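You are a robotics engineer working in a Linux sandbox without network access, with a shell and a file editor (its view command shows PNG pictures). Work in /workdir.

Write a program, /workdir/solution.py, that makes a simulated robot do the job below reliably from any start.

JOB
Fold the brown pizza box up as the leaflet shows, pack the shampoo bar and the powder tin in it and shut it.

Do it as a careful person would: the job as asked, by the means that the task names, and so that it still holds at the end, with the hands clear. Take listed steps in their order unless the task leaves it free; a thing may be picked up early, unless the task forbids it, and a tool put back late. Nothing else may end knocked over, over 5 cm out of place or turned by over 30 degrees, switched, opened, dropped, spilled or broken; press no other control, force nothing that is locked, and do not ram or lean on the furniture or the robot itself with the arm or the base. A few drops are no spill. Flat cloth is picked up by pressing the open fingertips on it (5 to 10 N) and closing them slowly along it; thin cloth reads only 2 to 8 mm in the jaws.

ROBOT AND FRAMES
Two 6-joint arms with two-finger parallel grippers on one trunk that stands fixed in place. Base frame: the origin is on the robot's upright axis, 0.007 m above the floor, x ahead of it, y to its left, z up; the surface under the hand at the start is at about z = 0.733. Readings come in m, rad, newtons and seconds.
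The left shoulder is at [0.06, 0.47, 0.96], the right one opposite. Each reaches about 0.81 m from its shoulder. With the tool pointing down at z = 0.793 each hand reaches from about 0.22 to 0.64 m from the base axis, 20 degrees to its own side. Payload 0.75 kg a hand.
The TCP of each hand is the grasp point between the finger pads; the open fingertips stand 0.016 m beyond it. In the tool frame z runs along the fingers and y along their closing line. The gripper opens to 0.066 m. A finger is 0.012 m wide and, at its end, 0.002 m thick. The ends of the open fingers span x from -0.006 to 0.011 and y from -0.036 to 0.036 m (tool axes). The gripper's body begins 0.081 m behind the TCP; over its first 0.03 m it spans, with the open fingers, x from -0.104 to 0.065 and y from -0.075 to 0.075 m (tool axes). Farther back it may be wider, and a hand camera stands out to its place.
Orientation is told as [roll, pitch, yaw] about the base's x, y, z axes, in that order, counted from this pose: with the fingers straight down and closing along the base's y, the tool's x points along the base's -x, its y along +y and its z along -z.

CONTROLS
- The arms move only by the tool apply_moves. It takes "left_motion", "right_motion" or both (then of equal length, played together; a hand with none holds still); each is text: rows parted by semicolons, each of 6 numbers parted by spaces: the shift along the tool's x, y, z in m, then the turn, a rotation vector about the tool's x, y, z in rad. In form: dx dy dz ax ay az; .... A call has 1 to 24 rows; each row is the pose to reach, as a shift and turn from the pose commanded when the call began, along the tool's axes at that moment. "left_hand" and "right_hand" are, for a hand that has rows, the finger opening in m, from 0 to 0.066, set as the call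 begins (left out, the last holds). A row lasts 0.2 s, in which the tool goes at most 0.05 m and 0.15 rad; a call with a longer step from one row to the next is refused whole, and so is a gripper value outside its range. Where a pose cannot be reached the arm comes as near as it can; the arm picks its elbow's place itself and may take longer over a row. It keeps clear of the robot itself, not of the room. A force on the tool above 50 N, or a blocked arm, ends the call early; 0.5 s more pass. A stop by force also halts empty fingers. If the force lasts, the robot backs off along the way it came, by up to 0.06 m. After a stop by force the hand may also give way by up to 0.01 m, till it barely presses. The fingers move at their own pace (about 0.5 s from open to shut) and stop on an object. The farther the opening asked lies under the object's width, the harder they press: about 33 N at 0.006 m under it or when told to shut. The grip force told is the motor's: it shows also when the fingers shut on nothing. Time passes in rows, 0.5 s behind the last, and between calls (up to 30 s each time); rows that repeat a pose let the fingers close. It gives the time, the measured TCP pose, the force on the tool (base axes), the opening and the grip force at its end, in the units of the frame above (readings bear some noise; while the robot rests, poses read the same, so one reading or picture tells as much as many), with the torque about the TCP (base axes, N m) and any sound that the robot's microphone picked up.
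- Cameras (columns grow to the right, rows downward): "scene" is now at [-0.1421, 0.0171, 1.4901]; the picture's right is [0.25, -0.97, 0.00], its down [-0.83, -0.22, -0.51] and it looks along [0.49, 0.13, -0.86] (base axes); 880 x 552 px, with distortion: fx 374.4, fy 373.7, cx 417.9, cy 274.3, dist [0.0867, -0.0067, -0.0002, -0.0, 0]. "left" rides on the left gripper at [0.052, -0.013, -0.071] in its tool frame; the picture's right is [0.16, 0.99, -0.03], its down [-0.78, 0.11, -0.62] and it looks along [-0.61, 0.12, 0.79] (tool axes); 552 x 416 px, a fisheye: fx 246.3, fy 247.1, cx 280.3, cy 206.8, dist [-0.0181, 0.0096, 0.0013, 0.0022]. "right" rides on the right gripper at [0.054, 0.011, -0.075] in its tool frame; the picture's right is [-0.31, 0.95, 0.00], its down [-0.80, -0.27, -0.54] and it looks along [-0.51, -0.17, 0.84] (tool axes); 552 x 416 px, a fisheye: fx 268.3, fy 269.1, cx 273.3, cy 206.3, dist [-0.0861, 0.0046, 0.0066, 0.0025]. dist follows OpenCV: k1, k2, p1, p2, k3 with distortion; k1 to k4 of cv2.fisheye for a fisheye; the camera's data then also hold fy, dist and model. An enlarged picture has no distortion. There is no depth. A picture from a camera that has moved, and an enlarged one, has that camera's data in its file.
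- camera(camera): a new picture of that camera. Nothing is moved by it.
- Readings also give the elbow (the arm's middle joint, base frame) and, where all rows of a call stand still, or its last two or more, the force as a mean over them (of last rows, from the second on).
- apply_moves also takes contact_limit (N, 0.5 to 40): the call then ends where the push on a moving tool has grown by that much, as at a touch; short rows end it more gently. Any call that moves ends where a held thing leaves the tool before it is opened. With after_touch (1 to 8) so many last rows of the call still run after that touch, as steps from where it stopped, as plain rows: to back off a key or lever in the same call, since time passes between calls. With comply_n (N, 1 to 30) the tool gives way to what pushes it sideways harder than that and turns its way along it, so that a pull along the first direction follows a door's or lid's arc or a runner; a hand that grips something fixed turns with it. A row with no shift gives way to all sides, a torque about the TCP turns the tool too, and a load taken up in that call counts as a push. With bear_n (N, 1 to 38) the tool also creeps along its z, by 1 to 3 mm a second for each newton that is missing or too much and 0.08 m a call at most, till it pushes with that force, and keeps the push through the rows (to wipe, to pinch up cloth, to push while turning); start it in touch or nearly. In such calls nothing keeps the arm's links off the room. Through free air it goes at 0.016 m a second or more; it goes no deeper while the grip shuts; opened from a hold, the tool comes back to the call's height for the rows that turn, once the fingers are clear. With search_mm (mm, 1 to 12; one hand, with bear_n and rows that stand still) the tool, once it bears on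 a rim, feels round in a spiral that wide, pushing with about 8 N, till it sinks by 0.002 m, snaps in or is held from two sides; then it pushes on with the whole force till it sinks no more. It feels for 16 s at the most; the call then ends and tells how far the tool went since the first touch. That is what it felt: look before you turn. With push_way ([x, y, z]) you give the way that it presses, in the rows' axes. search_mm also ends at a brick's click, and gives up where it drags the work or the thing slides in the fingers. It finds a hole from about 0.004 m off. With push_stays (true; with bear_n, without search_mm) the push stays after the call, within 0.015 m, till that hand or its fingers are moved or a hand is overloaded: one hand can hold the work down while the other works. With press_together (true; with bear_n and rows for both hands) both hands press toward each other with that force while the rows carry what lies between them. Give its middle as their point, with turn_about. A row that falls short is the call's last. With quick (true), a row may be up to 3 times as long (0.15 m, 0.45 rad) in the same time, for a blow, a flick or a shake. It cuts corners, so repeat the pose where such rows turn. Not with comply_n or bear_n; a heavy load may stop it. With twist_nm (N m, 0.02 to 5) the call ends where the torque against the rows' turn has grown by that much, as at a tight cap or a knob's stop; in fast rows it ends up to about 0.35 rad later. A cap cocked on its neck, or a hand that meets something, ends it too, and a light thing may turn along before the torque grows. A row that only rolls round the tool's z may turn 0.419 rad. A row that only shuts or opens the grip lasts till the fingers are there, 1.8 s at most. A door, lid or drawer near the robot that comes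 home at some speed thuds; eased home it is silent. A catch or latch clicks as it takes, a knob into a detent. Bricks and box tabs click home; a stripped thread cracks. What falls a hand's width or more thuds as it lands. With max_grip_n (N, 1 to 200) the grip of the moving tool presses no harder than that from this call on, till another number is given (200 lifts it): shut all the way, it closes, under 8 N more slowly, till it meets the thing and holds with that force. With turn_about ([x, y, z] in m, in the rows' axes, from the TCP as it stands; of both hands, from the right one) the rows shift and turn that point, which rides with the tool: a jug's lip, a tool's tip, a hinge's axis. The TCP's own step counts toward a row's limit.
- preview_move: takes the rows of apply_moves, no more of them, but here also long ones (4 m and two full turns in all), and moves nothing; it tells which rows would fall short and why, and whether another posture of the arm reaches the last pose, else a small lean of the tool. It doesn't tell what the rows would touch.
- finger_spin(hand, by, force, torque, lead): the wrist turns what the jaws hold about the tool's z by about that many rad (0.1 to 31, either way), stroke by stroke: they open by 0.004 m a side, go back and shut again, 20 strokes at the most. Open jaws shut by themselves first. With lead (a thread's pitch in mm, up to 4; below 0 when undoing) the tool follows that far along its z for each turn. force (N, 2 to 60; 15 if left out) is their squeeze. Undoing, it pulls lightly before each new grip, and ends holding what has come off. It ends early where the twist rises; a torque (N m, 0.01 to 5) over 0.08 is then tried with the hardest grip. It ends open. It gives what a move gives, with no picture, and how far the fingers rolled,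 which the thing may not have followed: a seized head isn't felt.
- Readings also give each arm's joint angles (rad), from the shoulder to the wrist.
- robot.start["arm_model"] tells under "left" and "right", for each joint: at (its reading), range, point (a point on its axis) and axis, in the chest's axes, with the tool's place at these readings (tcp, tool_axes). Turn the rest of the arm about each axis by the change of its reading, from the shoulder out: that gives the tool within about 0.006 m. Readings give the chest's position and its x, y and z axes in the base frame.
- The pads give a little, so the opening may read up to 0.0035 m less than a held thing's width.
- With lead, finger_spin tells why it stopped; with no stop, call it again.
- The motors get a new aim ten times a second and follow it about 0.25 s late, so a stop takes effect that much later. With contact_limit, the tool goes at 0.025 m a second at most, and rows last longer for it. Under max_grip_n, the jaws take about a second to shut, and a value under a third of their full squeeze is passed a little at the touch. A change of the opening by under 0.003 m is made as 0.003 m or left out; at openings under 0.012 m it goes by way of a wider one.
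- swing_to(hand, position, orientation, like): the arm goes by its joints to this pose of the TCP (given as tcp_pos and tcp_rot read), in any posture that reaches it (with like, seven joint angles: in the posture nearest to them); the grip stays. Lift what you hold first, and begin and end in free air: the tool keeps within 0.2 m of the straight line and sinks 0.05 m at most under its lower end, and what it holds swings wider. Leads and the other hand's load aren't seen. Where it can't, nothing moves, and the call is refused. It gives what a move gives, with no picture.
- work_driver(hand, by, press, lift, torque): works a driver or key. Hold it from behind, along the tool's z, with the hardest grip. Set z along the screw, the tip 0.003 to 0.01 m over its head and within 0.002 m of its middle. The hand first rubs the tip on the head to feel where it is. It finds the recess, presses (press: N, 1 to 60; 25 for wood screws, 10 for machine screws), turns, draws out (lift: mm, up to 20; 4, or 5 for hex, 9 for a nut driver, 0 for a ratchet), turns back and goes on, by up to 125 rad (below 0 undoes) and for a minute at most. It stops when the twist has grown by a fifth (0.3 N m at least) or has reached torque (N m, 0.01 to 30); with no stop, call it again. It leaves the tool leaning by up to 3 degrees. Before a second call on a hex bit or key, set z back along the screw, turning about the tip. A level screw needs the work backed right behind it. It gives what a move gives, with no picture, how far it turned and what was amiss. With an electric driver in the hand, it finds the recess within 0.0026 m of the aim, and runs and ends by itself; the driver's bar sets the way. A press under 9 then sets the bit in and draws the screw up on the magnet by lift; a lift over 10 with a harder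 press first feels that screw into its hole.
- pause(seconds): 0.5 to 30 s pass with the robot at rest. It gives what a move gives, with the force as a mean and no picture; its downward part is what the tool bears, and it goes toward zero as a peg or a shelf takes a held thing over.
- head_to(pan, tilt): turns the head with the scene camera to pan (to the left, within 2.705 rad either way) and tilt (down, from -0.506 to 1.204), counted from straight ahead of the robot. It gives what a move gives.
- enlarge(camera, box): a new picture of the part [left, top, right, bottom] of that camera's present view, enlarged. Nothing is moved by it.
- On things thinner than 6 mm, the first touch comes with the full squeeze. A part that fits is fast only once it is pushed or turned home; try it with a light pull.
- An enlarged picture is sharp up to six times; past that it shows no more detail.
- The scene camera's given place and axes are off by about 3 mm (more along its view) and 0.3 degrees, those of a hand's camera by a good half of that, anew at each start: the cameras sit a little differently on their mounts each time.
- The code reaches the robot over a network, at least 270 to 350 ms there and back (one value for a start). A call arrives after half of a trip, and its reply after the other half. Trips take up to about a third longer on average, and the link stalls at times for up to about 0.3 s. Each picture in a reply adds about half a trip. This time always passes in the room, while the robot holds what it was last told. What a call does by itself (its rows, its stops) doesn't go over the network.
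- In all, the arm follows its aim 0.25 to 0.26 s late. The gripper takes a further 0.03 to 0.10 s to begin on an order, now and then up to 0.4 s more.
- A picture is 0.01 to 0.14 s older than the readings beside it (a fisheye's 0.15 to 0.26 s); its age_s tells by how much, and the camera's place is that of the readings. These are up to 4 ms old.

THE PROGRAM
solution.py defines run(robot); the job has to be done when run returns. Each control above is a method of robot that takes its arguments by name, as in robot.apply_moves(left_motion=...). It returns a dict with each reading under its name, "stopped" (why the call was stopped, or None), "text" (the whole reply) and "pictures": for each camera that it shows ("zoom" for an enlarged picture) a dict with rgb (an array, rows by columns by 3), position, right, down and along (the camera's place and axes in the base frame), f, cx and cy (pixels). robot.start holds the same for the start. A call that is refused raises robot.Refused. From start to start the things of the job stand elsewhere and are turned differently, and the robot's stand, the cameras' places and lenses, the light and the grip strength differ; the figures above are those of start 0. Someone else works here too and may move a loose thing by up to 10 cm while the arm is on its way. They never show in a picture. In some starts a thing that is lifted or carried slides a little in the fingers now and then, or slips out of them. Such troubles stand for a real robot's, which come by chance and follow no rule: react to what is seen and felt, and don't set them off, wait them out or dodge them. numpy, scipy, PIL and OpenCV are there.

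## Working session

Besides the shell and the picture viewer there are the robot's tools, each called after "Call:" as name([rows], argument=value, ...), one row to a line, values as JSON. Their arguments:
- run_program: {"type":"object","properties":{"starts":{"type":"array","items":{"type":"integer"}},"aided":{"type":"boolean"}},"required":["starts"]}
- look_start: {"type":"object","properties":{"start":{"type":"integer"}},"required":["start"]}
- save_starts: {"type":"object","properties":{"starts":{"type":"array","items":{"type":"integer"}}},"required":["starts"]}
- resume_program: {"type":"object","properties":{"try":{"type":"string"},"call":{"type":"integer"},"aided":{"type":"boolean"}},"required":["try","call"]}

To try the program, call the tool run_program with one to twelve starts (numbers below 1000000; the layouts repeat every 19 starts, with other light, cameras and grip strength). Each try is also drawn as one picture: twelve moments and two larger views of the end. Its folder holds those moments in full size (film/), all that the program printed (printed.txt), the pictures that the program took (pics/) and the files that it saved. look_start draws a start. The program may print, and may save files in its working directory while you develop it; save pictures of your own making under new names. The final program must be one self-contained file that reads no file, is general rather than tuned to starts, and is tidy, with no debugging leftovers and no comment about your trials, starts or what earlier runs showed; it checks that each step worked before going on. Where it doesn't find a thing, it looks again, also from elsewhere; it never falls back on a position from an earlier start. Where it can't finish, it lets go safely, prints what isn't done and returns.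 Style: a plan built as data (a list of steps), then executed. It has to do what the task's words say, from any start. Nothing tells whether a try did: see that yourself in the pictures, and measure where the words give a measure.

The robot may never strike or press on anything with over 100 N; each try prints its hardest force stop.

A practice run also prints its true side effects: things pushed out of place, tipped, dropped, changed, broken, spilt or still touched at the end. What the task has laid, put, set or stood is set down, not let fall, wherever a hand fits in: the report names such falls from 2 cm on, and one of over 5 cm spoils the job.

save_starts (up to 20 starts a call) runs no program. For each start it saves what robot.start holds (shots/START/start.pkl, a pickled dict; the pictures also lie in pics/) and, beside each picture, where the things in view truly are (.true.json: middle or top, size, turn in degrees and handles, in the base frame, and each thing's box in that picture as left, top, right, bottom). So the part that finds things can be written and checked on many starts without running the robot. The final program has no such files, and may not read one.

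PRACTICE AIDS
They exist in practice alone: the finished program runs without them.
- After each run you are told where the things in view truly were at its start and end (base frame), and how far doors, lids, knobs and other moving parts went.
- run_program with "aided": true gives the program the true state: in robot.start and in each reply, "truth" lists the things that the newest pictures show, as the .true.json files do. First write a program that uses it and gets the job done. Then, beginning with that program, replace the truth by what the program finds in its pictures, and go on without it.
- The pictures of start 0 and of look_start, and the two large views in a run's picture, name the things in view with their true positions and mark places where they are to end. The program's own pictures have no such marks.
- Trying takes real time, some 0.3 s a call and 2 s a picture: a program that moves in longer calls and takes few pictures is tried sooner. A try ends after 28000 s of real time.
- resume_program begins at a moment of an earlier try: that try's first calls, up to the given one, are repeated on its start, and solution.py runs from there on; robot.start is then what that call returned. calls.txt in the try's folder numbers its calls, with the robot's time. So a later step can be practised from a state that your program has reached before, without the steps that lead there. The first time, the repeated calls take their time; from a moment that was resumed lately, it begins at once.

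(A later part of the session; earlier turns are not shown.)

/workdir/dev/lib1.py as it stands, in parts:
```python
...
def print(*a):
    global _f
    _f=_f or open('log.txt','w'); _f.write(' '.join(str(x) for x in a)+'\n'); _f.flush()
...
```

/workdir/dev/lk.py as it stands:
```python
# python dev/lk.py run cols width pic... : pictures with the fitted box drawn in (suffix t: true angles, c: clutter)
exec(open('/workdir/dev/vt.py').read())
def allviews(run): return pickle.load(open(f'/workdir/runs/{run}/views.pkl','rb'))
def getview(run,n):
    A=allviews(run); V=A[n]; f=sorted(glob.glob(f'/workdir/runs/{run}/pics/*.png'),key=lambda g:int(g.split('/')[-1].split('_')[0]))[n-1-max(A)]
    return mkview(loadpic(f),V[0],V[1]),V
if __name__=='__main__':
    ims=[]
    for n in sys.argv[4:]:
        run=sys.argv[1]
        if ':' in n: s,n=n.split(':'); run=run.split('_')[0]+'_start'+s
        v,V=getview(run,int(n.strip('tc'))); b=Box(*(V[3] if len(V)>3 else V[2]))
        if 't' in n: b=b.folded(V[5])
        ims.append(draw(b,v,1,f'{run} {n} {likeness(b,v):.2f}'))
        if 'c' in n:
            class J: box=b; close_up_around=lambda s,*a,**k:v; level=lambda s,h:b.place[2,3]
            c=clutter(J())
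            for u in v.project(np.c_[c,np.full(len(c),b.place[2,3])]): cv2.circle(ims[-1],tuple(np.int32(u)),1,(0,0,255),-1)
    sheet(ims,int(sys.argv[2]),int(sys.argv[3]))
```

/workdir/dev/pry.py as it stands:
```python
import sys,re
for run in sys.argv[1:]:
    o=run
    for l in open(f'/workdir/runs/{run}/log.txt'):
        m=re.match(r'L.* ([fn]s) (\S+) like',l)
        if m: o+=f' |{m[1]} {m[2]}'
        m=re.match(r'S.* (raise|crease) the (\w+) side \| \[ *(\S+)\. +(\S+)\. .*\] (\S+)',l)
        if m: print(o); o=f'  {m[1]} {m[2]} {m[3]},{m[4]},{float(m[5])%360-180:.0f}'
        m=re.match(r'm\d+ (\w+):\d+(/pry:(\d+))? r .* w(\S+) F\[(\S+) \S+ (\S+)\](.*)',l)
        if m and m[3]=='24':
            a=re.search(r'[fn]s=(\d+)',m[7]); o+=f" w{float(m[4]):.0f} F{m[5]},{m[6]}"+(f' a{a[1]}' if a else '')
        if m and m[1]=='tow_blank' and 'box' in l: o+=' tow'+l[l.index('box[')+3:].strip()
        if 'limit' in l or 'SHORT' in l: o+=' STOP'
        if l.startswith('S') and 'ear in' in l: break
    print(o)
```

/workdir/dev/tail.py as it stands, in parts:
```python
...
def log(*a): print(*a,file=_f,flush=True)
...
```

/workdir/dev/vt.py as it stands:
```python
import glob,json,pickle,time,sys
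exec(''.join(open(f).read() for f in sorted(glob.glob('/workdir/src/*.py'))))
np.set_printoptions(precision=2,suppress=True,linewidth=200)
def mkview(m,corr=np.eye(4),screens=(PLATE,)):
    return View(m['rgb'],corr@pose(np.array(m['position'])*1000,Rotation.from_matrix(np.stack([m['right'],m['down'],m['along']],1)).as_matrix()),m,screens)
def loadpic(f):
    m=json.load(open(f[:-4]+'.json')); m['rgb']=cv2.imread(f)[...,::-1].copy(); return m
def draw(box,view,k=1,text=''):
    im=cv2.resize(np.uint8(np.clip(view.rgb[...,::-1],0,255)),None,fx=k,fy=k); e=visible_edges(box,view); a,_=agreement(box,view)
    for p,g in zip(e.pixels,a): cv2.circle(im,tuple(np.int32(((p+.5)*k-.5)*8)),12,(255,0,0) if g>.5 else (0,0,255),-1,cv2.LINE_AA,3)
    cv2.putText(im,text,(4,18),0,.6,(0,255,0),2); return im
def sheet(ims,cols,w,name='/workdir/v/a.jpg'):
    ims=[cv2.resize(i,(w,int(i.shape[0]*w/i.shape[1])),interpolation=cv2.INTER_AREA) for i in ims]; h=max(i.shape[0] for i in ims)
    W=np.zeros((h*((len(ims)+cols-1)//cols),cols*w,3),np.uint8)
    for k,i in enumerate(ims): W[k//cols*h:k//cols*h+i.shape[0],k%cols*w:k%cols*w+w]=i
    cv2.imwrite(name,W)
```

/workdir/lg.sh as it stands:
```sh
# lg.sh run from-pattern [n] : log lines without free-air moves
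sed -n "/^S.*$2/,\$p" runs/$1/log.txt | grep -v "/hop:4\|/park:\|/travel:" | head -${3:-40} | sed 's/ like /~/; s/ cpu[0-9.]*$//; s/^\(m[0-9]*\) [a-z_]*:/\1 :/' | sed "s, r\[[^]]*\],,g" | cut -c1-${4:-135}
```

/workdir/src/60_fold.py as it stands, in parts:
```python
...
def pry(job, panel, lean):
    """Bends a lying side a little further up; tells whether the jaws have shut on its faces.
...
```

```bash
cd /workdir && cat > dev/fm.py <<'E'
# python dev/fm.py NNN... : largest force readings by place in the program
import sys,glob,re,numpy as np,collections
D=collections.defaultdict(list)
for n in sys.argv[1:]:
  for f in glob.glob(f'/workdir/runs/{n}_*/log.txt'):
    B={}
    for l in open(f):
        if l[0]=='S': step=l.split(' ',2)[2].split(' |')[0]
        if l[0]=='m':
            for F in re.findall(r'F\[([^]]*)\]',l):
                k=(step,l.split()[1].split('/')[0]); B[k]=max(B.get(k,0),np.linalg.norm(np.array(F.split(),float)))
    for k,v in B.items(): D[k].append(v)
for k,v in sorted(D.items(),key=lambda kv:-max(kv[1]))[:14]: print(k,np.sort(np.round(v)).astype(int)[::-1][:14])
E
python dev/fm.py 067 068; grep -c "STOP" runs/06[78]_*/log.txt | grep -v ":0"; grep -h "STOP" runs/06[78]_*/log.txt | sed 's/\(m[0-9]* [^ ]*\).*STOP/\1/' | cut -c1-150; for s in 2 14; do sh lg.sh 068_start$s "crease the near side" 48 170 | grep -B1 "bend" | head -12; done
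```

```text
('raise the near side', 'raise_side:6') [45 44 44 43 43 42 42 41 41 39 39 39 38 37]
('crease the near side', 'crease_side:19') [44 43 42 39 38 37 36 35 34 34 34 34 34 33]
('raise the far side', 'raise_side:6') [41 40 39 38 38 36 36 35 35 35 34 34 33 33]
('roll and lock the front wall', 'lock_front:29') [40 40 38 38 37 36 35 26 22]
('crease the lid', 'crease_lid:13') [37 10  9  9  8  8  7  7  7]
('roll and lock the front wall', 'lock_front:33') [33 28 26 26 26 25 24 24 16]
('roll and lock the front wall', 'lock_front:22') [32 32 31 31 30 30 28 21 16]
('roll and lock the front wall', 'roll_front:7') [30 22 18 17 17 17 17 16 16 15]
('crease the far side', 'crease_side:19') [29 26 26 26 26 25 24 24 24 24 24 24 24 23]
('raise the far side', 'raise_side:13') [28 21 17 16 16 13 12 12 12 11 10  9  9  9]
('roll and lock the front wall', 'lock_front:24') [28 24 19 19 18 17 16 15 14]
('roll it over the ears and lock its tabs', 'lock_front:29') [27 26 26 24 24 16 12 12  8]
('roll it over the ears and lock its tabs', 'lock_front:22') [27 23 22 22 20 19 18 18 17 12]
('roll it over the ears and lock its tabs', 'lock_front:23') [26 14 13 12 12 11 11 10  9  9]
runs/067_start0/log.txt:116
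runs/067_start1/log.txt:2
runs/067_start10/log.txt:2
runs/067_start16/log.txt:1
runs/067_start17/log.txt:2
runs/067_start18/log.txt:3
runs/067_start28/log.txt:4
runs/067_start3/log.txt:2
runs/067_start4/log.txt:1
runs/067_start5/log.txt:2
runs/067_start6/log.txt:651
runs/067_start8/log.txt:2
runs/068_start1/log.txt:5
runs/068_start11/log.txt:1
runs/068_start12/log.txt:3
runs/068_start13/log.txt:6
runs/068_start14/log.txt:4
runs/068_start15/log.txt:2
runs/068_start2/log.txt:4
runs/068_start3/log.txt:2
runs/068_start6/log.txt:2
runs/068_start7/log.txt:3
runs/068_start8/log.txt:4
m284 crease_side:19/bend:5 stopped in row 3 (right hand): the held thing left the tool; the commanded pose is now the
m285 crease_side:19/bend:5 stopped in row 1 (right hand): the held thing left the tool; the commanded pose is now the
m286 crease_side:19/bend:5 stopped in row 1 (right hand): the held thing left the tool; the commanded pose is now the
m287 crease_side:19/bend:5 stopped in row 1 (right hand): the held thing left the tool; the commanded pose is now the
m288 crease_side:19/bend:5 stopped in row 1 (right hand): the held thing left the tool; the commanded pose is now the
m289 crease_side:19/bend:5 stopped in row 1 (right hand): the held thing left the tool; the commanded pose is now the
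m290 crease_side:19/bend:5 stopped in row 1 (right hand): the held thing left the tool; the commanded pose is now the
m291 crease_side:19/bend:5 stopped in row 1 (right hand): the held thing left the tool; the commanded pose is now the
m292 crease_side:19/bend:5 stopped in row 1 (right hand): the held thing left the tool; the commanded pose is now the
m293 crease_side:19/bend:5 stopped in row 1 (right hand): the held thing left the tool; the commanded pose is now the
m294 crease_side:19/bend:5 stopped in row 1 (right hand): the held thing left the tool; the commanded pose is now the
m295 crease_side:19/bend:5 stopped in row 1 (right hand): the held thing left the tool; the commanded pose is now the
m296 crease_side:19/bend:5 stopped in row 1 (right hand): the held thing left the tool; the commanded pose is now the
m297 crease_side:19/bend:5 stopped in row 1 (right hand): the held thing left the tool; the commanded pose is now the
m298 crease_side:19/bend:5 stopped in row 1 (right hand): the held thing left the tool; the commanded pose is now the
m299 crease_side:19/bend:5 stopped in row 1 (right hand): the held thing left the tool; the commanded pose is now the
m300 crease_side:19/bend:5 stopped in row 1 (right hand): the held thing left the tool; the commanded pose is now the
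m301 crease_side:19/bend:5 stopped in row 1 (right hand): the held thing left the tool; the commanded pose is now the
m302 crease_side:19/bend:5 stopped in row 1 (right hand): the held thing left the tool; the commanded pose is now the
m303 crease_side:19/bend:5 stopped in row 1 (right hand): the held thing left the tool; the commanded pose is now the
m304 crease_side:19/bend:5 stopped in row 1 (right hand): the held thing left the tool; the commanded pose is now the
m305 crease_side:19/bend:5 stopped in row 1 (right hand): the held thing left the tool; the commanded pose is now the
m306 crease_side:19/bend:5 stopped in row 1 (right hand): the held thing left the tool; the commanded pose is now the
m307 crease_side:19/bend:5 stopped in row 1 (right hand): the held thing left the tool; the commanded pose is now the
m308 crease_side:19/bend:5 stopped in row 1 (right hand): the held thing left the tool; the commanded pose is now the
m309 crease_side:19/bend:5 stopped in row 1 (right hand): the held thing left the tool; the commanded pose is now the
m310 crease_side:19/bend:5 stopped in row 1 (right hand): the held thing left the tool; the commanded pose is now the
m311 crease_side:19/bend:5 stopped in row 1 (right hand): the held thing left the tool; the commanded pose is now the
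m312 crease_side:19/bend:5 stopped in row 1 (right hand): the held thing left the tool; the commanded pose is now the
m313 crease_side:19/bend:5 stopped in row 1 (right hand): the held thing left the tool; the commanded pose is now the
m314 crease_side:19/bend:5 stopped in row 1 (right hand): the held thing left the tool; the commanded pose is now the
m315 crease_side:19/bend:5 stopped in row 1 (right hand): the held thing left the tool; the commanded pose is now the
m316 crease_side:19/bend:5 stopped in row 1 (right hand): the held thing left the tool; the commanded pose is now the
m317 crease_side:19/bend:5 stopped in row 1 (right hand): the held thing left the tool; the commanded pose is now the
m318 crease_side:19/bend:5 stopped in row 1 (right hand): the held thing left the tool; the commanded pose is now the
m319 crease_side:19/bend:5 stopped in row 1 (right hand): the held thing left the tool; the commanded pose is now the
m320 crease_side:19/bend:5 stopped in row 1 (right hand): the held thing left the tool; the commanded pose is now the
m321 crease_side:19/bend:5 stopped in row 1 (right hand): the held thing left the tool; the commanded pose is now the
m322 crease_side:19/bend:5 stopped in row 1 (right hand): the held thing left the tool; the commanded pose is now the
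m323 crease_side:19/bend:5 stopped in row 1 (right hand): the held thing left the tool; the commanded pose is now the
m324 crease_side:19/bend:5 stopped in row 1 (right hand): the held thing left the tool; the commanded pose is now the
m325 crease_side:19/bend:5 stopped in row 1 (right hand): the held thing left the tool; the commanded pose is now the
m326 crease_side:19/bend:5 stopped in row 1 (right hand): the held thing left the tool; the commanded pose is now the
m327 crease_side:19/bend:5 stopped in row 1 (right hand): the held thing left the tool; the commanded pose is now the
m328 crease_side:19/bend:5 stopped in row 1 (right hand): the held thing left the tool; the commanded pose is now the
m329 crease_side:19/bend:5 stopped in row 1 (right hand): the held thing left the tool; the commanded pose is now the
m330 crease_side:19/bend:5 stopped in row 1 (right hand): the held thing left the tool; the commanded pose is now the
m331 crease_side:19/bend:5 stopped in row 1 (right hand): the held thing left the tool; the commanded pose is now the
m332 crease_side:19/bend:5 stopped in row 1 (right hand): the held thing left the tool; the commanded pose is now the
m333 crease_side:19/bend:5 stopped in row 1 (right hand): the held thing left the tool; the commanded pose is now the
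m334 crease_side:19/bend:5 stopped in row 1 (right hand): the held thing left the tool; the commanded pose is now the
m335 crease_side:19/bend:5 stopped in row 1 (right hand): the held thing left the tool; the commanded pose is now the
m336 crease_side:19/bend:5 stopped in row 1 (right hand): the held thing left the tool; the commanded pose is now the
m337 crease_side:19/bend:5 stopped in row 1 (right hand): the held thing left the tool; the commanded pose is now the
m338 crease_side:19/bend:5 stopped in row 1 (right hand): the held thing left the tool; the commanded pose is now the
m339 crease_side:19/bend:5 stopped in row 1 (right hand): the held thing left the tool; the commanded pose is now the
m340 crease_side:19/bend:5 stopped in row 1 (right hand): the held thing left the tool; the commanded pose is now the
m341 crease_side:19/bend:5 stopped in row 1 (right hand): the held thing left the tool; the commanded pose is now the
m342 crease_side:19/bend:5 stopped in row 1 (right hand): the held thing left the tool; the commanded pose is now the
m343 crease_side:19/bend:5 stopped in row 1 (right hand): the held thing left the tool; the commanded pose is now the
m344 crease_side:19/bend:5 stopped in row 1 (right hand): the held thing left the tool; the commanded pose is now the
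m345 crease_side:19/bend:5 stopped in row 1 (right hand): the held thing left the tool; the commanded pose is now the
m346 crease_side:19/bend:5 stopped in row 1 (right hand): the held thing left the tool; the commanded pose is now the
m347 crease_side:19/bend:5 stopped in row 1 (right hand): the held thing left the tool; the commanded pose is now the
m348 crease_side:19/bend:5 stopped in row 1 (right hand): the held thing left the tool; the commanded pose is now the
m349 crease_side:19/bend:5 stopped in row 1 (right hand): the held thing left the tool; the commanded pose is now the
m350 crease_side:19/bend:5 stopped in row 1 (right hand): the held thing left the tool; the commanded pose is now the
m351 crease_side:19/bend:5 stopped in row 1 (right hand): the held thing left the tool; the commanded pose is now the
m352 crease_side:19/bend:5 stopped in row 1 (right hand): the held thing left the tool; the commanded pose is now the
m353 crease_side:19/bend:5 stopped in row 1 (right hand): the held thing left the tool; the commanded pose is now the
m354 crease_side:19/bend:5 stopped in row 1 (right hand): the held thing left the tool; the commanded pose is now the
m355 crease_side:19/bend:5 stopped in row 1 (right hand): the held thing left the tool; the commanded pose is now the
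m356 crease_side:19/bend:5 stopped in row 1 (right hand): the held thing left the tool; the commanded pose is now the
m357 crease_side:19/bend:5 stopped in row 1 (right hand): the held thing left the tool; the commanded pose is now the
m358 crease_side:19/bend:5 stopped in row 1 (right hand): the held thing left the tool; the commanded pose is now the
m359 crease_side:19/bend:5 stopped in row 1 (right hand): the held thing left the tool; the commanded pose is now the
m360 crease_side:19/bend:5 stopped in row 1 (right hand): the held thing left the tool; the commanded pose is now the
m361 crease_side:19/bend:5 stopped in row 1 (right hand): the held thing left the tool; the commanded pose is now the
m362 crease_side:19/bend:5 stopped in row 1 (right hand): the held thing left the tool; the commanded pose is now the
m363 crease_side:19/bend:5 stopped in row 1 (right hand): the held thing left the tool; the commanded pose is now the
m364 crease_side:19/bend:5 stopped in row 1 (right hand): the held thing left the tool; the commanded pose is now the
m365 crease_side:19/bend:5 stopped in row 1 (right hand): the held thing left the tool; the commanded pose is now the
m366 crease_side:19/bend:5 stopped in row 1 (right hand): the held thing left the tool; the commanded pose is now the
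m367 crease_side:19/bend:5 stopped in row 1 (right hand): the held thing left the tool; the commanded pose is now the
m368 crease_side:19/bend:5 stopped in row 1 (right hand): the held thing left the tool; the commanded pose is now the
m369 crease_side:19/bend:5 stopped in row 1 (right hand): the held thing left the tool; the commanded pose is now the
m370 crease_side:19/bend:5 stopped in row 1 (right hand): the held thing left the tool; the commanded pose is now the
m371 crease_side:19/bend:5 stopped in row 1 (right hand): the held thing left the tool; the commanded pose is now the
m372 crease_side:19/bend:5 stopped in row 1 (right hand): the held thing left the tool; the commanded pose is now the
m373 crease_side:19/bend:5 stopped in row 1 (right hand): the held thing left the tool; the commanded pose is now the
m374 crease_side:19/bend:5 stopped in row 1 (right hand): the held thing left the tool; the commanded pose is now the
m375 crease_side:19/bend:5 stopped in row 1 (right hand): the held thing left the tool; the commanded pose is now the
m376 crease_side:19/bend:5 stopped in row 1 (right hand): the held thing left the tool; the commanded pose is now the
m377 crease_side:19/bend:5 stopped in row 1 (right hand): the held thing left the tool; the commanded pose is now the
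m378 crease_side:19/bend:5 stopped in row 1 (right hand): the held thing left the tool; the commanded pose is now the
m379 crease_side:19/bend:5 stopped in row 1 (right hand): the held thing left the tool; the commanded pose is now the
m380 crease_side:19/bend:5 stopped in row 1 (right hand): the held thing left the tool; the commanded pose is now the
m381 crease_side:19/bend:5 stopped in row 1 (right hand): the held thing left the tool; the commanded pose is now the
m382 crease_side:19/bend:5 stopped in row 1 (right hand): the held thing left the tool; the commanded pose is now the
m383 crease_side:19/bend:5 stopped in row 1 (right hand): the held thing left the tool; the commanded pose is now the
m384 crease_side:19/bend:5 stopped in row 1 (right hand): the held thing left the tool; the commanded pose is now the
m385 crease_side:19/bend:5 stopped in row 1 (right hand): the held thing left the tool; the commanded pose is now the
m386 crease_side:19/bend:5 stopped in row 1 (right hand): the held thing left the tool; the commanded pose is now the
m387 crease_side:19/bend:5 stopped in row 1 (right hand): the held thing left the tool; the commanded pose is now the
m388 crease_side:19/bend:5 stopped in row 1 (right hand): the held thing left the tool; the commanded pose is now the
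m389 crease_side:19/bend:5 stopped in row 1 (right hand): the held thing left the tool; the commanded pose is now the
m390 crease_side:19/bend:5 stopped in row 1 (right hand): the held thing left the tool; the commanded pose is now the
m391 crease_side:19/bend:5 stopped in row 1 (right hand): the held thing left the tool; the commanded pose is now the
m392 crease_side:19/bend:5 stopped in row 1 (right hand): the held thing left the tool; the commanded pose is now the
m393 crease_side:19/bend:5 stopped in row 1 (right hand): the held thing left the tool; the commanded pose is now the
m394 crease_side:19/bend:5 stopped in row 1 (right hand): the held thing left the tool; the commanded pose is now the
m395 crease_side:19/bend:5 stopped in row 1 (right hand): the held thing left the tool; the commanded pose is now the
m396 crease_side:19/bend:5 stopped in row 1 (right hand): the held thing left the tool; the commanded pose is now the
< truncated lines 151-753 >
...right hand): the held thing left the tool; the commanded pose is now the
m814 crease_side:19/bend:5 stopped in row 1 (right hand): the held thing left the tool; the commanded pose is now the
m815 crease_side:19/bend:5 stopped in row 1 (right hand): the held thing left the tool; the commanded pose is now the
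m816 crease_side:19/bend:5 stopped in row 1 (right hand): the held thing left the tool; the commanded pose is now the
m817 crease_side:19/bend:5 stopped in row 1 (right hand): the held thing left the tool; the commanded pose is now the
m818 crease_side:19/bend:5 stopped in row 1 (right hand): the held thing left the tool; the commanded pose is now the
m819 crease_side:19/bend:5 stopped in row 1 (right hand): the held thing left the tool; the commanded pose is now the
m820 crease_side:19/bend:5 stopped in row 1 (right hand): the held thing left the tool; the commanded pose is now the
m821 crease_side:19/bend:5 stopped in row 1 (right hand): the held thing left the tool; the commanded pose is now the
m822 crease_side:19/bend:5 stopped in row 1 (right hand): the held thing left the tool; the commanded pose is now the
m823 crease_side:19/bend:5 stopped in row 1 (right hand): the held thing left the tool; the commanded pose is now the
m824 crease_side:19/bend:5 stopped in row 1 (right hand): the held thing left the tool; the commanded pose is now the
m825 crease_side:19/bend:5 stopped in row 1 (right hand): the held thing left the tool; the commanded pose is now the
m826 crease_side:19/bend:5 stopped in row 1 (right hand): the held thing left the tool; the commanded pose is now the
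m827 crease_side:19/bend:5 stopped in row 1 (right hand): the held thing left the tool; the commanded pose is now the
m828 crease_side:19/bend:5 stopped in row 1 (right hand): the held thing left the tool; the commanded pose is now the
m829 crease_side:19/bend:5 stopped in row 1 (right hand): the held thing left the tool; the commanded pose is now the
m830 crease_side:19/bend:5 stopped in row 1 (right hand): the held thing left the tool; the commanded pose is now the
m831 crease_side:19/bend:5 stopped in row 1 (right hand): the held thing left the tool; the commanded pose is now the
m832 crease_side:19/bend:5 stopped in row 1 (right hand): the held thing left the tool; the commanded pose is now the
m833 crease_side:19/bend:5 stopped in row 1 (right hand): the held thing left the tool; the commanded pose is now the
m834 crease_side:19/bend:5 stopped in row 1 (right hand): the held thing left the tool; the commanded pose is now the
m835 crease_side:19/bend:5 stopped in row 1 (right hand): the held thing left the tool; the commanded pose is now the
m836 crease_side:19/bend:5 stopped in row 1 (right hand): the held thing left the tool; the commanded pose is now the
m837 crease_side:19/bend:5 stopped in row 1 (right hand): the held thing left the tool; the commanded pose is now the
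m838 crease_side:19/bend:5 stopped in row 1 (right hand): the held thing left the tool; the commanded pose is now the
m839 crease_side:19/bend:5 stopped in row 1 (right hand): the held thing left the tool; the commanded pose is now the
m840 crease_side:19/bend:5 stopped in row 1 (right hand): the held thing left the tool; the commanded pose is now the
m841 crease_side:19/bend:5 stopped in row 1 (right hand): the held thing left the tool; the commanded pose is now the
m842 crease_side:19/bend:5 stopped in row 1 (right hand): the held thing left the tool; the commanded pose is now the
m843 crease_side:19/bend:5 stopped in row 1 (right hand): the held thing left the tool; the commanded pose is now the
m844 crease_side:19/bend:5 stopped in row 1 (right hand): the held thing left the tool; the commanded pose is now the
m845 crease_side:19/bend:5 stopped in row 1 (right hand): the held thing left the tool; the commanded pose is now the
m846 crease_side:19/bend:5 stopped in row 1 (right hand): the held thing left the tool; the commanded pose is now the
m847 crease_side:19/bend:5 stopped in row 1 (right hand): the held thing left the tool; the commanded pose is now the
m848 crease_side:19/bend:5 stopped in row 1 (right hand): the held thing left the tool; the commanded pose is now the
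m849 crease_side:19/bend:5 stopped in row 1 (right hand): the held thing left the tool; the commanded pose is now the
m850 crease_side:19/bend:5 stopped in row 1 (right hand): the held thing left the tool; the commanded pose is now the
m851 crease_side:19/bend:5 stopped in row 1 (right hand): the held thing left the tool; the commanded pose is now the
m852 crease_side:19/bend:5 stopped in row 1 (right hand): the held thing left the tool; the commanded pose is now the
m853 crease_side:19/bend:5 stopped in row 1 (right hand): the held thing left the tool; the commanded pose is now the
m854 crease_side:19/bend:5 stopped in row 1 (right hand): the held thing left the tool; the commanded pose is now the
m855 crease_side:19/bend:5 stopped in row 1 (right hand): the held thing left the tool; the commanded pose is now the
m856 crease_side:19/bend:5 stopped in row 1 (right hand): the held thing left the tool; the commanded pose is now the
m857 crease_side:19/bend:5 stopped in row 1 (right hand): the held thing left the tool; the commanded pose is now the
m858 crease_side:19/bend:5 stopped in row 1 (right hand): the held thing left the tool; the commanded pose is now the
m859 crease_side:19/bend:5 stopped in row 1 (right hand): the held thing left the tool; the commanded pose is now the
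m860 crease_side:19/bend:5 stopped in row 1 (right hand): the held thing left the tool; the commanded pose is now the
m861 crease_side:19/bend:5 stopped in row 1 (right hand): the held thing left the tool; the commanded pose is now the
m862 crease_side:19/bend:5 stopped in row 1 (right hand): the held thing left the tool; the commanded pose is now the
m863 crease_side:19/bend:5 stopped in row 1 (right hand): the held thing left the tool; the commanded pose is now the
m864 crease_side:19/bend:5 stopped in row 1 (right hand): the held thing left the tool; the commanded pose is now the
m865 crease_side:19/bend:5 stopped in row 1 (right hand): the held thing left the tool; the commanded pose is now the
m866 crease_side:19/bend:5 stopped in row 1 (right hand): the held thing left the tool; the commanded pose is now the
m867 crease_side:19/bend:5 stopped in row 1 (right hand): the held thing left the tool; the commanded pose is now the
m868 crease_side:19/bend:5 stopped in row 1 (right hand): the held thing left the tool; the commanded pose is now the
m869 crease_side:19/bend:5 stopped in row 1 (right hand): the held thing left the tool; the commanded pose is now the
m870 crease_side:19/bend:5 stopped in row 1 (right hand): the held thing left the tool; the commanded pose is now the
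m871 crease_side:19/bend:5 stopped in row 1 (right hand): the held thing left the tool; the commanded pose is now the
m872 crease_side:19/bend:5 stopped in row 1 (right hand): the held thing left the tool; the commanded pose is now the
m873 crease_side:19/bend:5 stopped in row 1 (right hand): the held thing left the tool; the commanded pose is now the
m874 crease_side:19/bend:5 stopped in row 1 (right hand): the held thing left the tool; the commanded pose is now the
m875 crease_side:19/bend:5 stopped in row 1 (right hand): the held thing left the tool; the commanded pose is now the
m876 crease_side:19/bend:5 stopped in row 1 (right hand): the held thing left the tool; the commanded pose is now the
m877 crease_side:19/bend:5 stopped in row 1 (right hand): the held thing left the tool; the commanded pose is now the
m878 crease_side:19/bend:5 stopped in row 1 (right hand): the held thing left the tool; the commanded pose is now the
m879 crease_side:19/bend:5 stopped in row 1 (right hand): the held thing left the tool; the commanded pose is now the
m880 crease_side:19/bend:5 stopped in row 1 (right hand): the held thing left the tool; the commanded pose is now the
m881 crease_side:19/bend:5 stopped in row 1 (right hand): the held thing left the tool; the commanded pose is now the
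m882 crease_side:19/bend:5 stopped in row 1 (right hand): the held thing left the tool; the commanded pose is now the
m1024 lock_front:23 stopped in row 4 (right hand): the held thing left the tool; the commanded pose is now the
m162 crease_side:19/bend:5 stopped in row 3 (right hand): the held thing left the tool; the commanded pose is now the
m183 raise_side:6/pry:27 stopped in row 3 (right hand): the held thing left the tool; the commanded pose is now the
m77 raise_side:6/pry:27 stopped in row 3 (right hand): the held thing left the tool; the commanded pose is now the
m112 raise_side:6/pry:25 stopped in row 24 (right hand): the held thing left the tool; the commanded pose is now th
m170 raise_side:6/pry:27 stopped in row 3 (right hand): the held thing left the tool; the commanded pose is now the
m228 crease_side:19/bend:5 stopped in row 3 (right hand): the held thing left the tool; the commanded pose is now the
m381 lock_front:23 stopped in row 4 (right hand): the held thing left the tool; the commanded pose is now the
m389 raise_side:6/pry:25 stopped in row 9 (right hand): the held thing left the tool; the commanded pose is now the
m474 crease_wing:24/sweep:1 stopped in row 4 (right hand): the held thing left the tool; the commanded pose is now the
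m541 crease_wing:24/sweep:1 stopped in row 4 (right hand): the held thing left the tool; the commanded pose is now the
m1008 lock_front:24 stopped in row 3 (right hand): the held thing left the tool; the commanded pose is now the
m78 raise_side:6/pry:27 stopped in row 3 (right hand): the held thing left the tool; the commanded pose is now the
m149 crease_side:19/bend:5 stopped in row 3 (right hand): the held thing left the tool; the commanded pose is now the
m171 raise_side:6/pry:27 stopped in row 3 (right hand): the held thing left the tool; the commanded pose is now the
m206 raise_side:6/pry:25 stopped in row 24 (right hand): the held thing left the tool; the commanded pose is now th
m245 crease_side:19/bend:5 stopped in row 3 (right hand): the held thing left the tool; the commanded pose is now the
m398 lock_front:23 stopped in row 4 (right hand): the held thing left the tool; the commanded pose is now the
m90 raise_side:6/pry:27 stopped in row 3 (right hand): the held thing left the tool; the commanded pose is now the
m113 raise_side:6/pry:25 stopped in row 24 (right hand): the held thing left the tool; the commanded pose is now th
m171 raise_side:6/pry:27 stopped in row 3 (right hand): the held thing left the tool; the commanded pose is now the
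m394 lock_front:23 stopped in row 4 (right hand): the held thing left the tool; the commanded pose is now the
m202 raise_side:6/pry:27 stopped in row 3 (right hand): the held thing left the tool; the commanded pose is now the
m259 crease_side:21/bend:5 stopped in row 2 (right hand): the force on the tool passed its limit at 50 N (the reading
m239 raise_side:6/pry:27 stopped in row 3 (right hand): the held thing left the tool; the commanded pose is now the
m264 raise_side:6/pry:25 stopped in row 19 (right hand): the held thing left the tool; the commanded pose is now th
m297 crease_side:19/bend:5 stopped in row 3 (right hand): the held thing left the tool; the commanded pose is now the
m559 crease_wing:23/sweep:1 stopped in row 24 (right hand): the held thing left the tool; the commanded pose is now th
m220 raise_side:6/pry:27 stopped in row 3 (right hand): the held thing left the tool; the commanded pose is now the
m290 crease_side:19/bend:5 stopped in row 3 (right hand): the held thing left the tool; the commanded pose is now the
m92 raise_side:6/pry:27 stopped in row 3 (right hand): the held thing left the tool; the commanded pose is now the
m183 raise_side:6/pry:27 stopped in row 3 (right hand): the held thing left the tool; the commanded pose is now the
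m80 raise_side:6/pry:27 stopped in row 3 (right hand): the held thing left the tool; the commanded pose is now the
m115 raise_side:6/pry:25 stopped in row 24 (right hand): the held thing left the tool; the commanded pose is now th
m173 raise_side:6/pry:27 stopped in row 3 (right hand): the held thing left the tool; the commanded pose is now the
m93 raise_side:6/pry:27 stopped in row 3 (right hand): the held thing left the tool; the commanded pose is now the
m185 raise_side:6/pry:27 stopped in row 3 (right hand): the held thing left the tool; the commanded pose is now the
m257 crease_side:19/bend:5 stopped in row 3 (right hand): the held thing left the tool; the commanded pose is now the
m259 crease_side:19/bend:5 stopped in row 1 (right hand): the held thing left the tool; the commanded pose is now the
m290 :16 r [-74.9 -0.5 4.8] e[1.6 -0.5 0.1] w65.5 F[-1 0 20]
m291 :19/bend:5 r [-70.2 -1.2 5.1] e[-3.8 -0.7 0.3] w45.4 F[-11 -7 24] ns=80 box[403 -182 741 -178]
m292 :19/bend:5 r [-67.3 -1.1 7.3] e[-3.1 -0.6 0.1] w40.6 F[-12 -9 27] ns=92
m293 :19/bend:5 r [-64.1 -0.4 9.4] e[-2.5 0.1 0.2] w38.1 F[-12 -9 26] ns=101 box[405 -181 741 -178]
m294 :19/bend:5 r [-58.7 0.9 10.9] e[0.2 1.4 -0.2] w33.7 F[-14 -9 27] ns=115 box[407 -180 741 -178]
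m295 :19/bend:5 r [-55.1 0.8 11.5] e[0.9 1.3 -0.8] w28.6 F[-14 -10 28] ns=129
m296 :19/bend:5 r [-51.3 2.6 12.2] e[1.7 3.1 -0.5] w24.0 F[-14 -9 31] ns=136 nfe=-5 nbe=-5 box[409 -179 741 -178]
m297 :19/bend:5 r [-50.5 4.6 12.1] e[-0.3 5.1 0.2] w21.6 F[6 4 4] ns=127 nfe=0 nbe=0 box[420 -178 741 -179] STOP stopped in row 3 (right hand): the held thing left the to
m298 :19/bend:5 l [-75.9 687.1 275.6] e[-0.6 2.3 -3.6] w66.0 F[0 0 -1]
m299 :19/bend:5 r [-49.2 4.2 10.9] e[1 4.8 -0.9] w18.5 F[-14 -9 30] ns=132
m300 :21/bend:5 r [-51.9 4.8 12.8] e[2.3 5.3 0.1] w28.1 F[6 6 5] ns=113 box[422 -178 741 -180]
m301 :21/bend:5 r [-56.2 3.4 11.3] e[2.5 3.9 0.2] w35.0 F[7 6 2] ns=96
m236 :16 r [-74.9 -0.3 5 ] e[1.5 -0.3 0.3] w65.4 F[1 1 19]
m237 :19/bend:5 r [-68.5 0.9 4.9] e[-2.1 1.1 0.1] w45.7 F[-7 -4 22] ns=83 box[390 -183 749 -177]
m238 :19/bend:5 r [-64.9 1.6 7 ] e[-0.7 1.8 -0.2] w42.0 F[-8 -5 23] ns=93
m239 :19/bend:5 r [-60.8 2.7 8.9] e[0.9 3 -0.3] w38.5 F[-8 -4 24] ns=106 box[393 -181 749 -177]
m240 :19/bend:5 r [-56.2 4.2 10.9] e[2.7 4.5 -0.1] w35.0 F[-9 -6 25] ns=118 box[395 -180 749 -177]
m241 :19/bend:5 r [-52.5 4.5 11.5] e[3.6 4.7 -0.7] w29.8 F[-8 -5 26] ns=131
m242 :19/bend:5 r [-48.2 5.9 12.1] e[4.8 6.2 -0.6] w26.2 F[-10 -6 28] ns=137 nfe=-6 nbe=-6 box[397 -179 749 -177]
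m243 :19/bend:5 r [-45.4 7.1 11.2] e[4.8 7.4 -0.7] w20.6 F[-10 -6 27] ns=146 nfe=-25 nbe=-25
m244 :21/bend:5 r [-50.5 4.9 13.2] e[3.9 5.2 0.5] w28.7 F[6 5 5] ns=129 nfe=-9 nbe=-9
m245 :21/bend:5 r [-55.3 2.3 11.4] e[3.5 2.6 0.2] w35.0 F[6 4 2] ns=112 box[398 -182 749 -177]
m246 :21/bend:5 r [-61 -0.1 8.5] e[2 0.2 0.3] w41.0 F[5 4 1] ns=94 box[398 -184 749 -177]
m247 :21/bend:5 r [-65 -1 5.2] e[1.4 -0.7 0.3] w46.2 F[5 4 1] ns=80
```

```bash
cd /workdir && python dev/pry.py 068_start11 | cut -c1-200 | head -30; sh lg.sh 068_start11 "raise the far side" 32 150 | cut -c1-150
```

```text
068_start11
  raise far 347,-200,8 |fs -0/0 |fs -0/0 |fs -0/0 |fs 1/1 |fs -0/0 |fs -0/0 |fs 1/1 |fs -0/0 |fs -0/0 |fs -0/0 |fs -0/0 |fs -0/0 |fs -0/0 |fs 1/1 |fs -0/0 |fs -0/0 |fs 1/1 |fs -0/0 |fs -1/0 |fs -0/0 |
S62 t145 raise the far side | [ 347. -200.  750.] -172.0 top=-0 
L63 pic23 err[1.2 4.2 0.5] ~0.97
L65 pic25 err[1.2 4.2 0.5] ~0.97
m67 :3/hop:5 r [104.9 2.6 61.1] e[-0.6 2.6 1.1] w65.9 F[-8 -6 0]
L68 pic26 err[1.2 4.2 0.5] fs -0/0~0.97
m69 :6/pry:12 r [106.5 -1.2 11 ] e[1 -1.2 0.1] w61.9 F[-8 -4 2]
m70 :6/pry:14 r [107 -1 2.4] e[1.5 -1 0.5] w61.9 F[-7 -5 4]
m71 :6/pry:15 r [107 -1.1 2.1] e[1.5 -1.1 0.1] w61.7 F[-1 -1 18]
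m72 :6/pry:18 r [103.6 -1.3 2.3] e[1.6 -1.3 0.2] w52.3 F[6 3 10]
m73 :6/pry:20 r [103.7 -1.3 2 ] e[0.5 0 -0 ] w52.3 F[5 3 28]
m74 :6/pry:21 r [103.8 -1.4 2 ] e[0.6 -0.1 -0 ] w51.9 F[0 1 30]
m75 :6/pry:25 r [94 -2.5 17 ] e[-3 -1.3 -2.7] w41.4 F[0 -3 28] box[344 -202 750 -173]
m76 :6/pry:27 r [94.2 -2.4 16.2] e[-0.7 -1.2 2.5] w43.7 F[-5 -4 3] box[342 -202 750 -173]
m77 :6/pry:31 r [99.3 -1.1 19.5] e[1.8 0.1 4.2] w47.7 F[0 0 -2]
m78 :6/pry:32 r [99.1 -2.2 23.9] e[1.5 -1 0.6] w47.7 F[1 1 -4]
m79 :6/pry:33 r [109.6 -3.1 54.9] e[1.5 -1.8 -0.1] w61.5 F[-7 -4 1]
L80 pic27 err[1.3 4.2 0.8] fs -0/0~0.97
m81 :6/pry:12 r [107.3 -0.5 11.5] e[1.9 -0.5 0.8] w61.5 F[1 1 3]
m82 :6/pry:14 r [107.6 -0.6 2.7] e[2.1 -0.6 1.1] w61.5 F[1 2 2]
m83 :6/pry:15 r [107.3 -0.7 1.5] e[1.8 -0.7 -0.1] w61.5 F[4 4 19]
m84 :6/pry:18 r [104.8 -1 2 ] e[2.9 -1 0.1] w50.8 F[7 3 11] box[344 -202 750 -173]
m85 :6/pry:20 r [104.9 -1.2 1.7] e[1.2 -0.1 -0.2] w50.8 F[-1 0 30]
m86 :6/pry:21 r [105 -1.2 1.7] e[1.3 -0.1 -0.2] w50.4 F[-1 -1 30]
m87 :6/pry:25 r [96 -4.9 16.2] e[-1.6 -3.9 -3 ] w40.5 F[-3 -7 32] box[340 -202 750 -174]
m88 :6/pry:27 r [94.6 -2.4 15 ] e[-1.1 -1.4 1.5] w42.8 F[-5 -3 1] box[336 -200 751 -174]
m89 :6/pry:31 r [100.2 -0.8 18.6] e[1.8 0.2 3.5] w46.8 F[-2 -1 -3] box[340 -197 752 -174]
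m90 :6/pry:32 r [101 -0.2 24.5] e[2.6 0.8 1.4] w46.8 F[2 2 -5] box[341 -197 756 -174]
m91 :6/pry:33 r [110.3 -2.9 54.3] e[0.9 -1.8 -0.7] w61.9 F[-7 -5 1] box[334 -203 750 -172]
L92 pic28 err[ 1.3  4.2 -0. ] fs -0/0~0.96
m93 :6/pry:12 r [106.7 0.9 11.4] e[1.2 0.9 0.2] w61.9 F[0 0 2]
m94 :6/pry:14 r [106.7 1.2 3 ] e[1.2 1.2 0.8] w61.9 F[1 0 3]
m95 :6/pry:15 r [106.8 1.2 2.5] e[1.3 1.2 0.3] w61.5 F[1 1 19]
```

```bash
cd /workdir && sed -i 's/^/ /;s/^ //' dev/pry.py; cat dev/pry.py | head -20; grep "pry:18\|pry:21\|pry:25" runs/068_start11/log.txt | sed 's/ r\[[^]]*\]//; s/raise_side:6\/pry//' | awk 'NR>6 && NR<=30' | cut -c1-110; python dev/lk.py 068_start11 2 700 26 28
```

```text
import sys,re
for run in sys.argv[1:]:
    o=run
    for l in open(f'/workdir/runs/{run}/log.txt'):
        m=re.match(r'L.* ([fn]s) (\S+) like',l)
        if m: o+=f' |{m[1]} {m[2]}'
        m=re.match(r'S.* (raise|crease) the (\w+) side \| \[ *(\S+)\. +(\S+)\. .*\] (\S+)',l)
        if m: print(o); o=f'  {m[1]} {m[2]} {m[3]},{m[4]},{float(m[5])%360-180:.0f}'
        m=re.match(r'm\d+ (\w+):\d+(/pry:(\d+))? r .* w(\S+) F\[(\S+) \S+ (\S+)\](.*)',l)
        if m and m[3]=='24':
            a=re.search(r'[fn]s=(\d+)',m[7]); o+=f" w{float(m[4]):.0f} F{m[5]},{m[6]}"+(f' a{a[1]}' if a else '')
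        if m and m[1]=='tow_blank' and 'box' in l: o+=' tow'+l[l.index('box[')+3:].strip()
        if 'limit' in l or 'SHORT' in l: o+=' STOP'
        if l.startswith('S') and 'ear in' in l: break
    print(o)
m96 :18 r [103.3 1.2 2.2] e[1.3 1.2 -0.1] w51.7 F[7 5 9]
m98 :21 r [103.2 1 2 ] e[0.6 -0.2 -0.3] w51.4 F[-2 -2 28]
m99 :25 r [93.6 0.2 17.1] e[-2.9 -0.9 -2.4] w41.8 F[-3 -6 33] box[332 -205 750 -173]
m108 :18 r [103.2 -0.1 2 ] e[1.3 -0.1 -0 ] w51.9 F[6 4 8]
m110 :21 r [103.4 -0.3 2 ] e[0.7 -0.1 -0.1] w51.2 F[0 0 30]
m111 :25 r [93.8 -1.6 17.1] e[-2.6 -1.4 -2.4] w41.8 F[-2 -6 34] box[328 -206 750 -174]
m120 :18 r [105.1 -1.3 2.2] e[3.1 -1.3 0.3] w50.0 F[8 4 8]
m122 :21 r [105.1 -1.5 1.8] e[1.5 -0.2 -0.1] w49.3 F[1 2 27]
m123 :25 r [94.7 -2.8 16 ] e[-2.8 -1.5 -2.8] w41.6 F[-4 -7 36] box[324 -206 750 -176]
m132 :18 r [103.8 -0.3 2.3] e[1.9 -0.3 0 ] w51.2 F[8 5 7]
m134 :21 r [104 -0.4 2.1] e[1.1 -0.2 -0.2] w50.8 F[3 3 28]
m135 :25 r [93.8 -1.1 17 ] e[-3.1 -0.9 -2.3] w41.8 F[-4 -7 37] box[322 -207 750 -176]
m144 :18 r [104.2 -2.2 2.2] e[2.3 -2.2 0.2] w53.6 F[7 2 8] box[325 -206 750 -176]
m146 :21 r [104.5 -2.3 2.1] e[-0 -0.1 0 ] w53.1 F[0 -1 29]
m147 :25 r [95 -4.9 16.1] e[-3.1 -2.7 -4 ] w40.7 F[-2 -5 34] fs=0 box[320 -207 750 -178]
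m156 :18 r [104.8 -1.1 1.9] e[2.9 -1.1 0.1] w50.6 F[7 3 8] box[320 -206 750 -178]
m158 :21 r [105.1 -1.3 1.7] e[1.5 -0.2 -0.2] w50.0 F[-2 1 28]
m159 :25 r [95.4 -1.6 16.4] e[-2.2 -0.5 -2.7] w41.2 F[-4 -7 36] box[316 -206 750 -180]
m168 :18 r [103.8 -1.7 2.7] e[1.9 -1.7 0.4] w52.7 F[6 1 10] box[317 -206 750 180]
m170 :21 r [104.1 -1.7 2.4] e[0.4 -0 0.1] w52.3 F[2 2 30]
m171 :25 r [97.3 -5.4 16.6] e[-0.1 -3.8 -3.2] w40.9 F[-3 -8 35] box[314 -204 750 179]
m193 :18 r [103.7 -0.5 2.3] e[1.7 -0.5 0.2] w50.6 F[7 3 6] box[308 -204 750 180]
m195 :21 r [103.7 -0.6 2.1] e[1.2 -0.2 -0.1] w50.2 F[2 1 27]
m196 :25 r [94.8 -0.8 17.3] e[-1.6 -0.3 -1.9] w41.8 F[-4 -7 37] box[305 -204 750 179]
```

View /workdir/v/a.jpg

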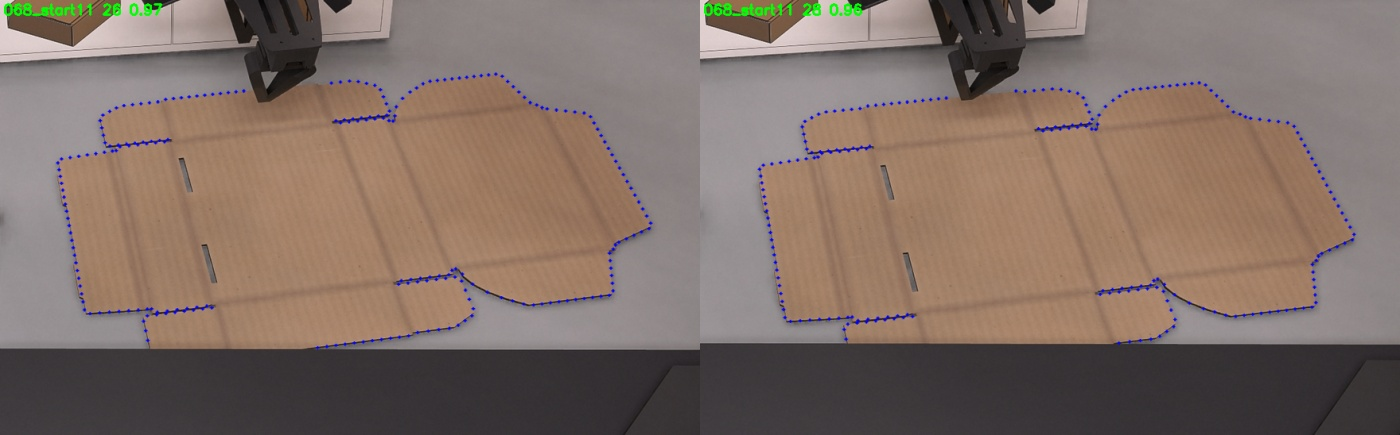

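```bash
cd /workdir && cat > dev/pry.py <<'E'
# python dev/pry.py NNN... : the angles after each pry
import sys,re,glob
for d in sorted(sum((glob.glob(f'/workdir/runs/{n}*') for n in sys.argv[1:]),[]),key=lambda d:(int(d.split('start')[1])%19,d)):
    o=d.split('/')[-1].replace('_start',':'); on=0
    for l in open(d+'/log.txt'):
        b=re.search(r'box\[(\S+) (\S+) \S+ (\S+)\]',l) or re.match(r'S.*\| \[ *(\S+)\. +(\S+)\. .*\] (\S+)',l)
        if b: box=f'{float(b[1]):.0f},{float(b[2]):.0f},{float(b[3])%360-180:.0f}'
        if l[0]=='S': on=re.search(r'raise the (\w+) side',l); new=1
        m=re.match(r'L.* ([fn]s) \S+/(\S+) like',l)
        if m and on:
            if new: o+=f' | {on[1]}@{box}:'; new=0; skip=0
            if not skip: o+=' '+m[2].replace('-','')
            skip=skip or float(m[2])>75
    print(o[:200])
E
python dev/pry.py 066 067 068; ls runs | grep start11 | tr '\n' ' '
```

```text
067:0 | far@433,-114,-42: 0 0 6 8 9 19 28 35 89 | near@378,-187,-6: 1 17 26 34 89
067:1 | far@339,-315,-28: 0 17 28 36 90
068:1 | far@339,-315,-28: 0 18 28 35 89 | near@382,-303,-15: 0 20 30 36 90
068:2 | far@368,-93,-23: 0 2 5 18 28 37 88 | near@382,-190,3: 1 18 28 45 88
067:3 | far@338,-251,-11: 0 8 20 30 37 88 | near@381,-321,7: 0 17 27 34 88
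068:3 | far@338,-251,-11: 0 1 7 17 27 35 90 | near@380,-322,8: 0 7 21 31 47 88
067:4 | far@344,-149,-5: 0 7 20 31 45 88 | near@380,-186,3: 1 17 26 34 87
068:4 | far@344,-149,-5: 0 4 17 29 36 88 | near@394,-183,3: 1 16 24 33 89
067:5 | far@338,-111,14: 0 17 27 36 88 | near@396,-188,3: 0 20 31 89
067:6 | far@396,-105,-25: 0 18 28 36 90 | near@388,-184,4: 0 20 29 37 88
068:6 | far@375,-114,-14: 0 17 28 36 90 | near@386,-183,3: 0 21 30 37 89
068:7 | far@335,-117,14: 0 18 28 35 90 | near@371,-169,-11: 0 20 27 35 42 88
067:8 | far@394,-211,24: 0 16 26 34 89 | near@381,-189,3: 0 16 27 34 89
068:8 | far@395,-213,25: 0 18 27 36 90 | near@385,-194,4: 0 16 25 33 90
066:9
067:28 | far@398,-81,-25: 0 18 28 34 89 | near@393,-185,1: 0 20 31 37 89
067:10 | far@429,-89,-46: 0 22 30 40 90 | near@388,-183,4: 0 21 31 39 89
068:11 | far@347,-200,8: 0 0 0 1 0 0 1 0 0 0 0 0 0 1 0 0 1 0 0 0 0 0 0 0 0 0 0 0 0 1 1 0 0 1 0 0
068:12 | far@368,-211,-13: 0 13 23 32 42 90 | near@391,-197,3: 0 20 31 38 89
068:13 | far@384,-126,-8: 0 18 27 35 90 | near@385,-188,-2: 0 17 28 35 89
068:14 | far@416,-165,-3: 0 13 23 32 91 | near@384,-186,3: 0 20 30 35 89
068:15 | far@372,-119,-18: 0 10 22 31 90 | near@386,-193,3: 0 20 30 44 88
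067:16 | far@370,-133,-5: 0 6 19 29 37 87 | near@380,-189,3: 1 17 25 32 89
067:17 | far@448,-227,28: 0 14 24 32 92 | near@404,-220,5: 0 19 27 34 90
067:18 | far@344,-106,5: 0 10 22 33 89 | near@396,-189,3: 0 20 29 35 88
068_start11 
```

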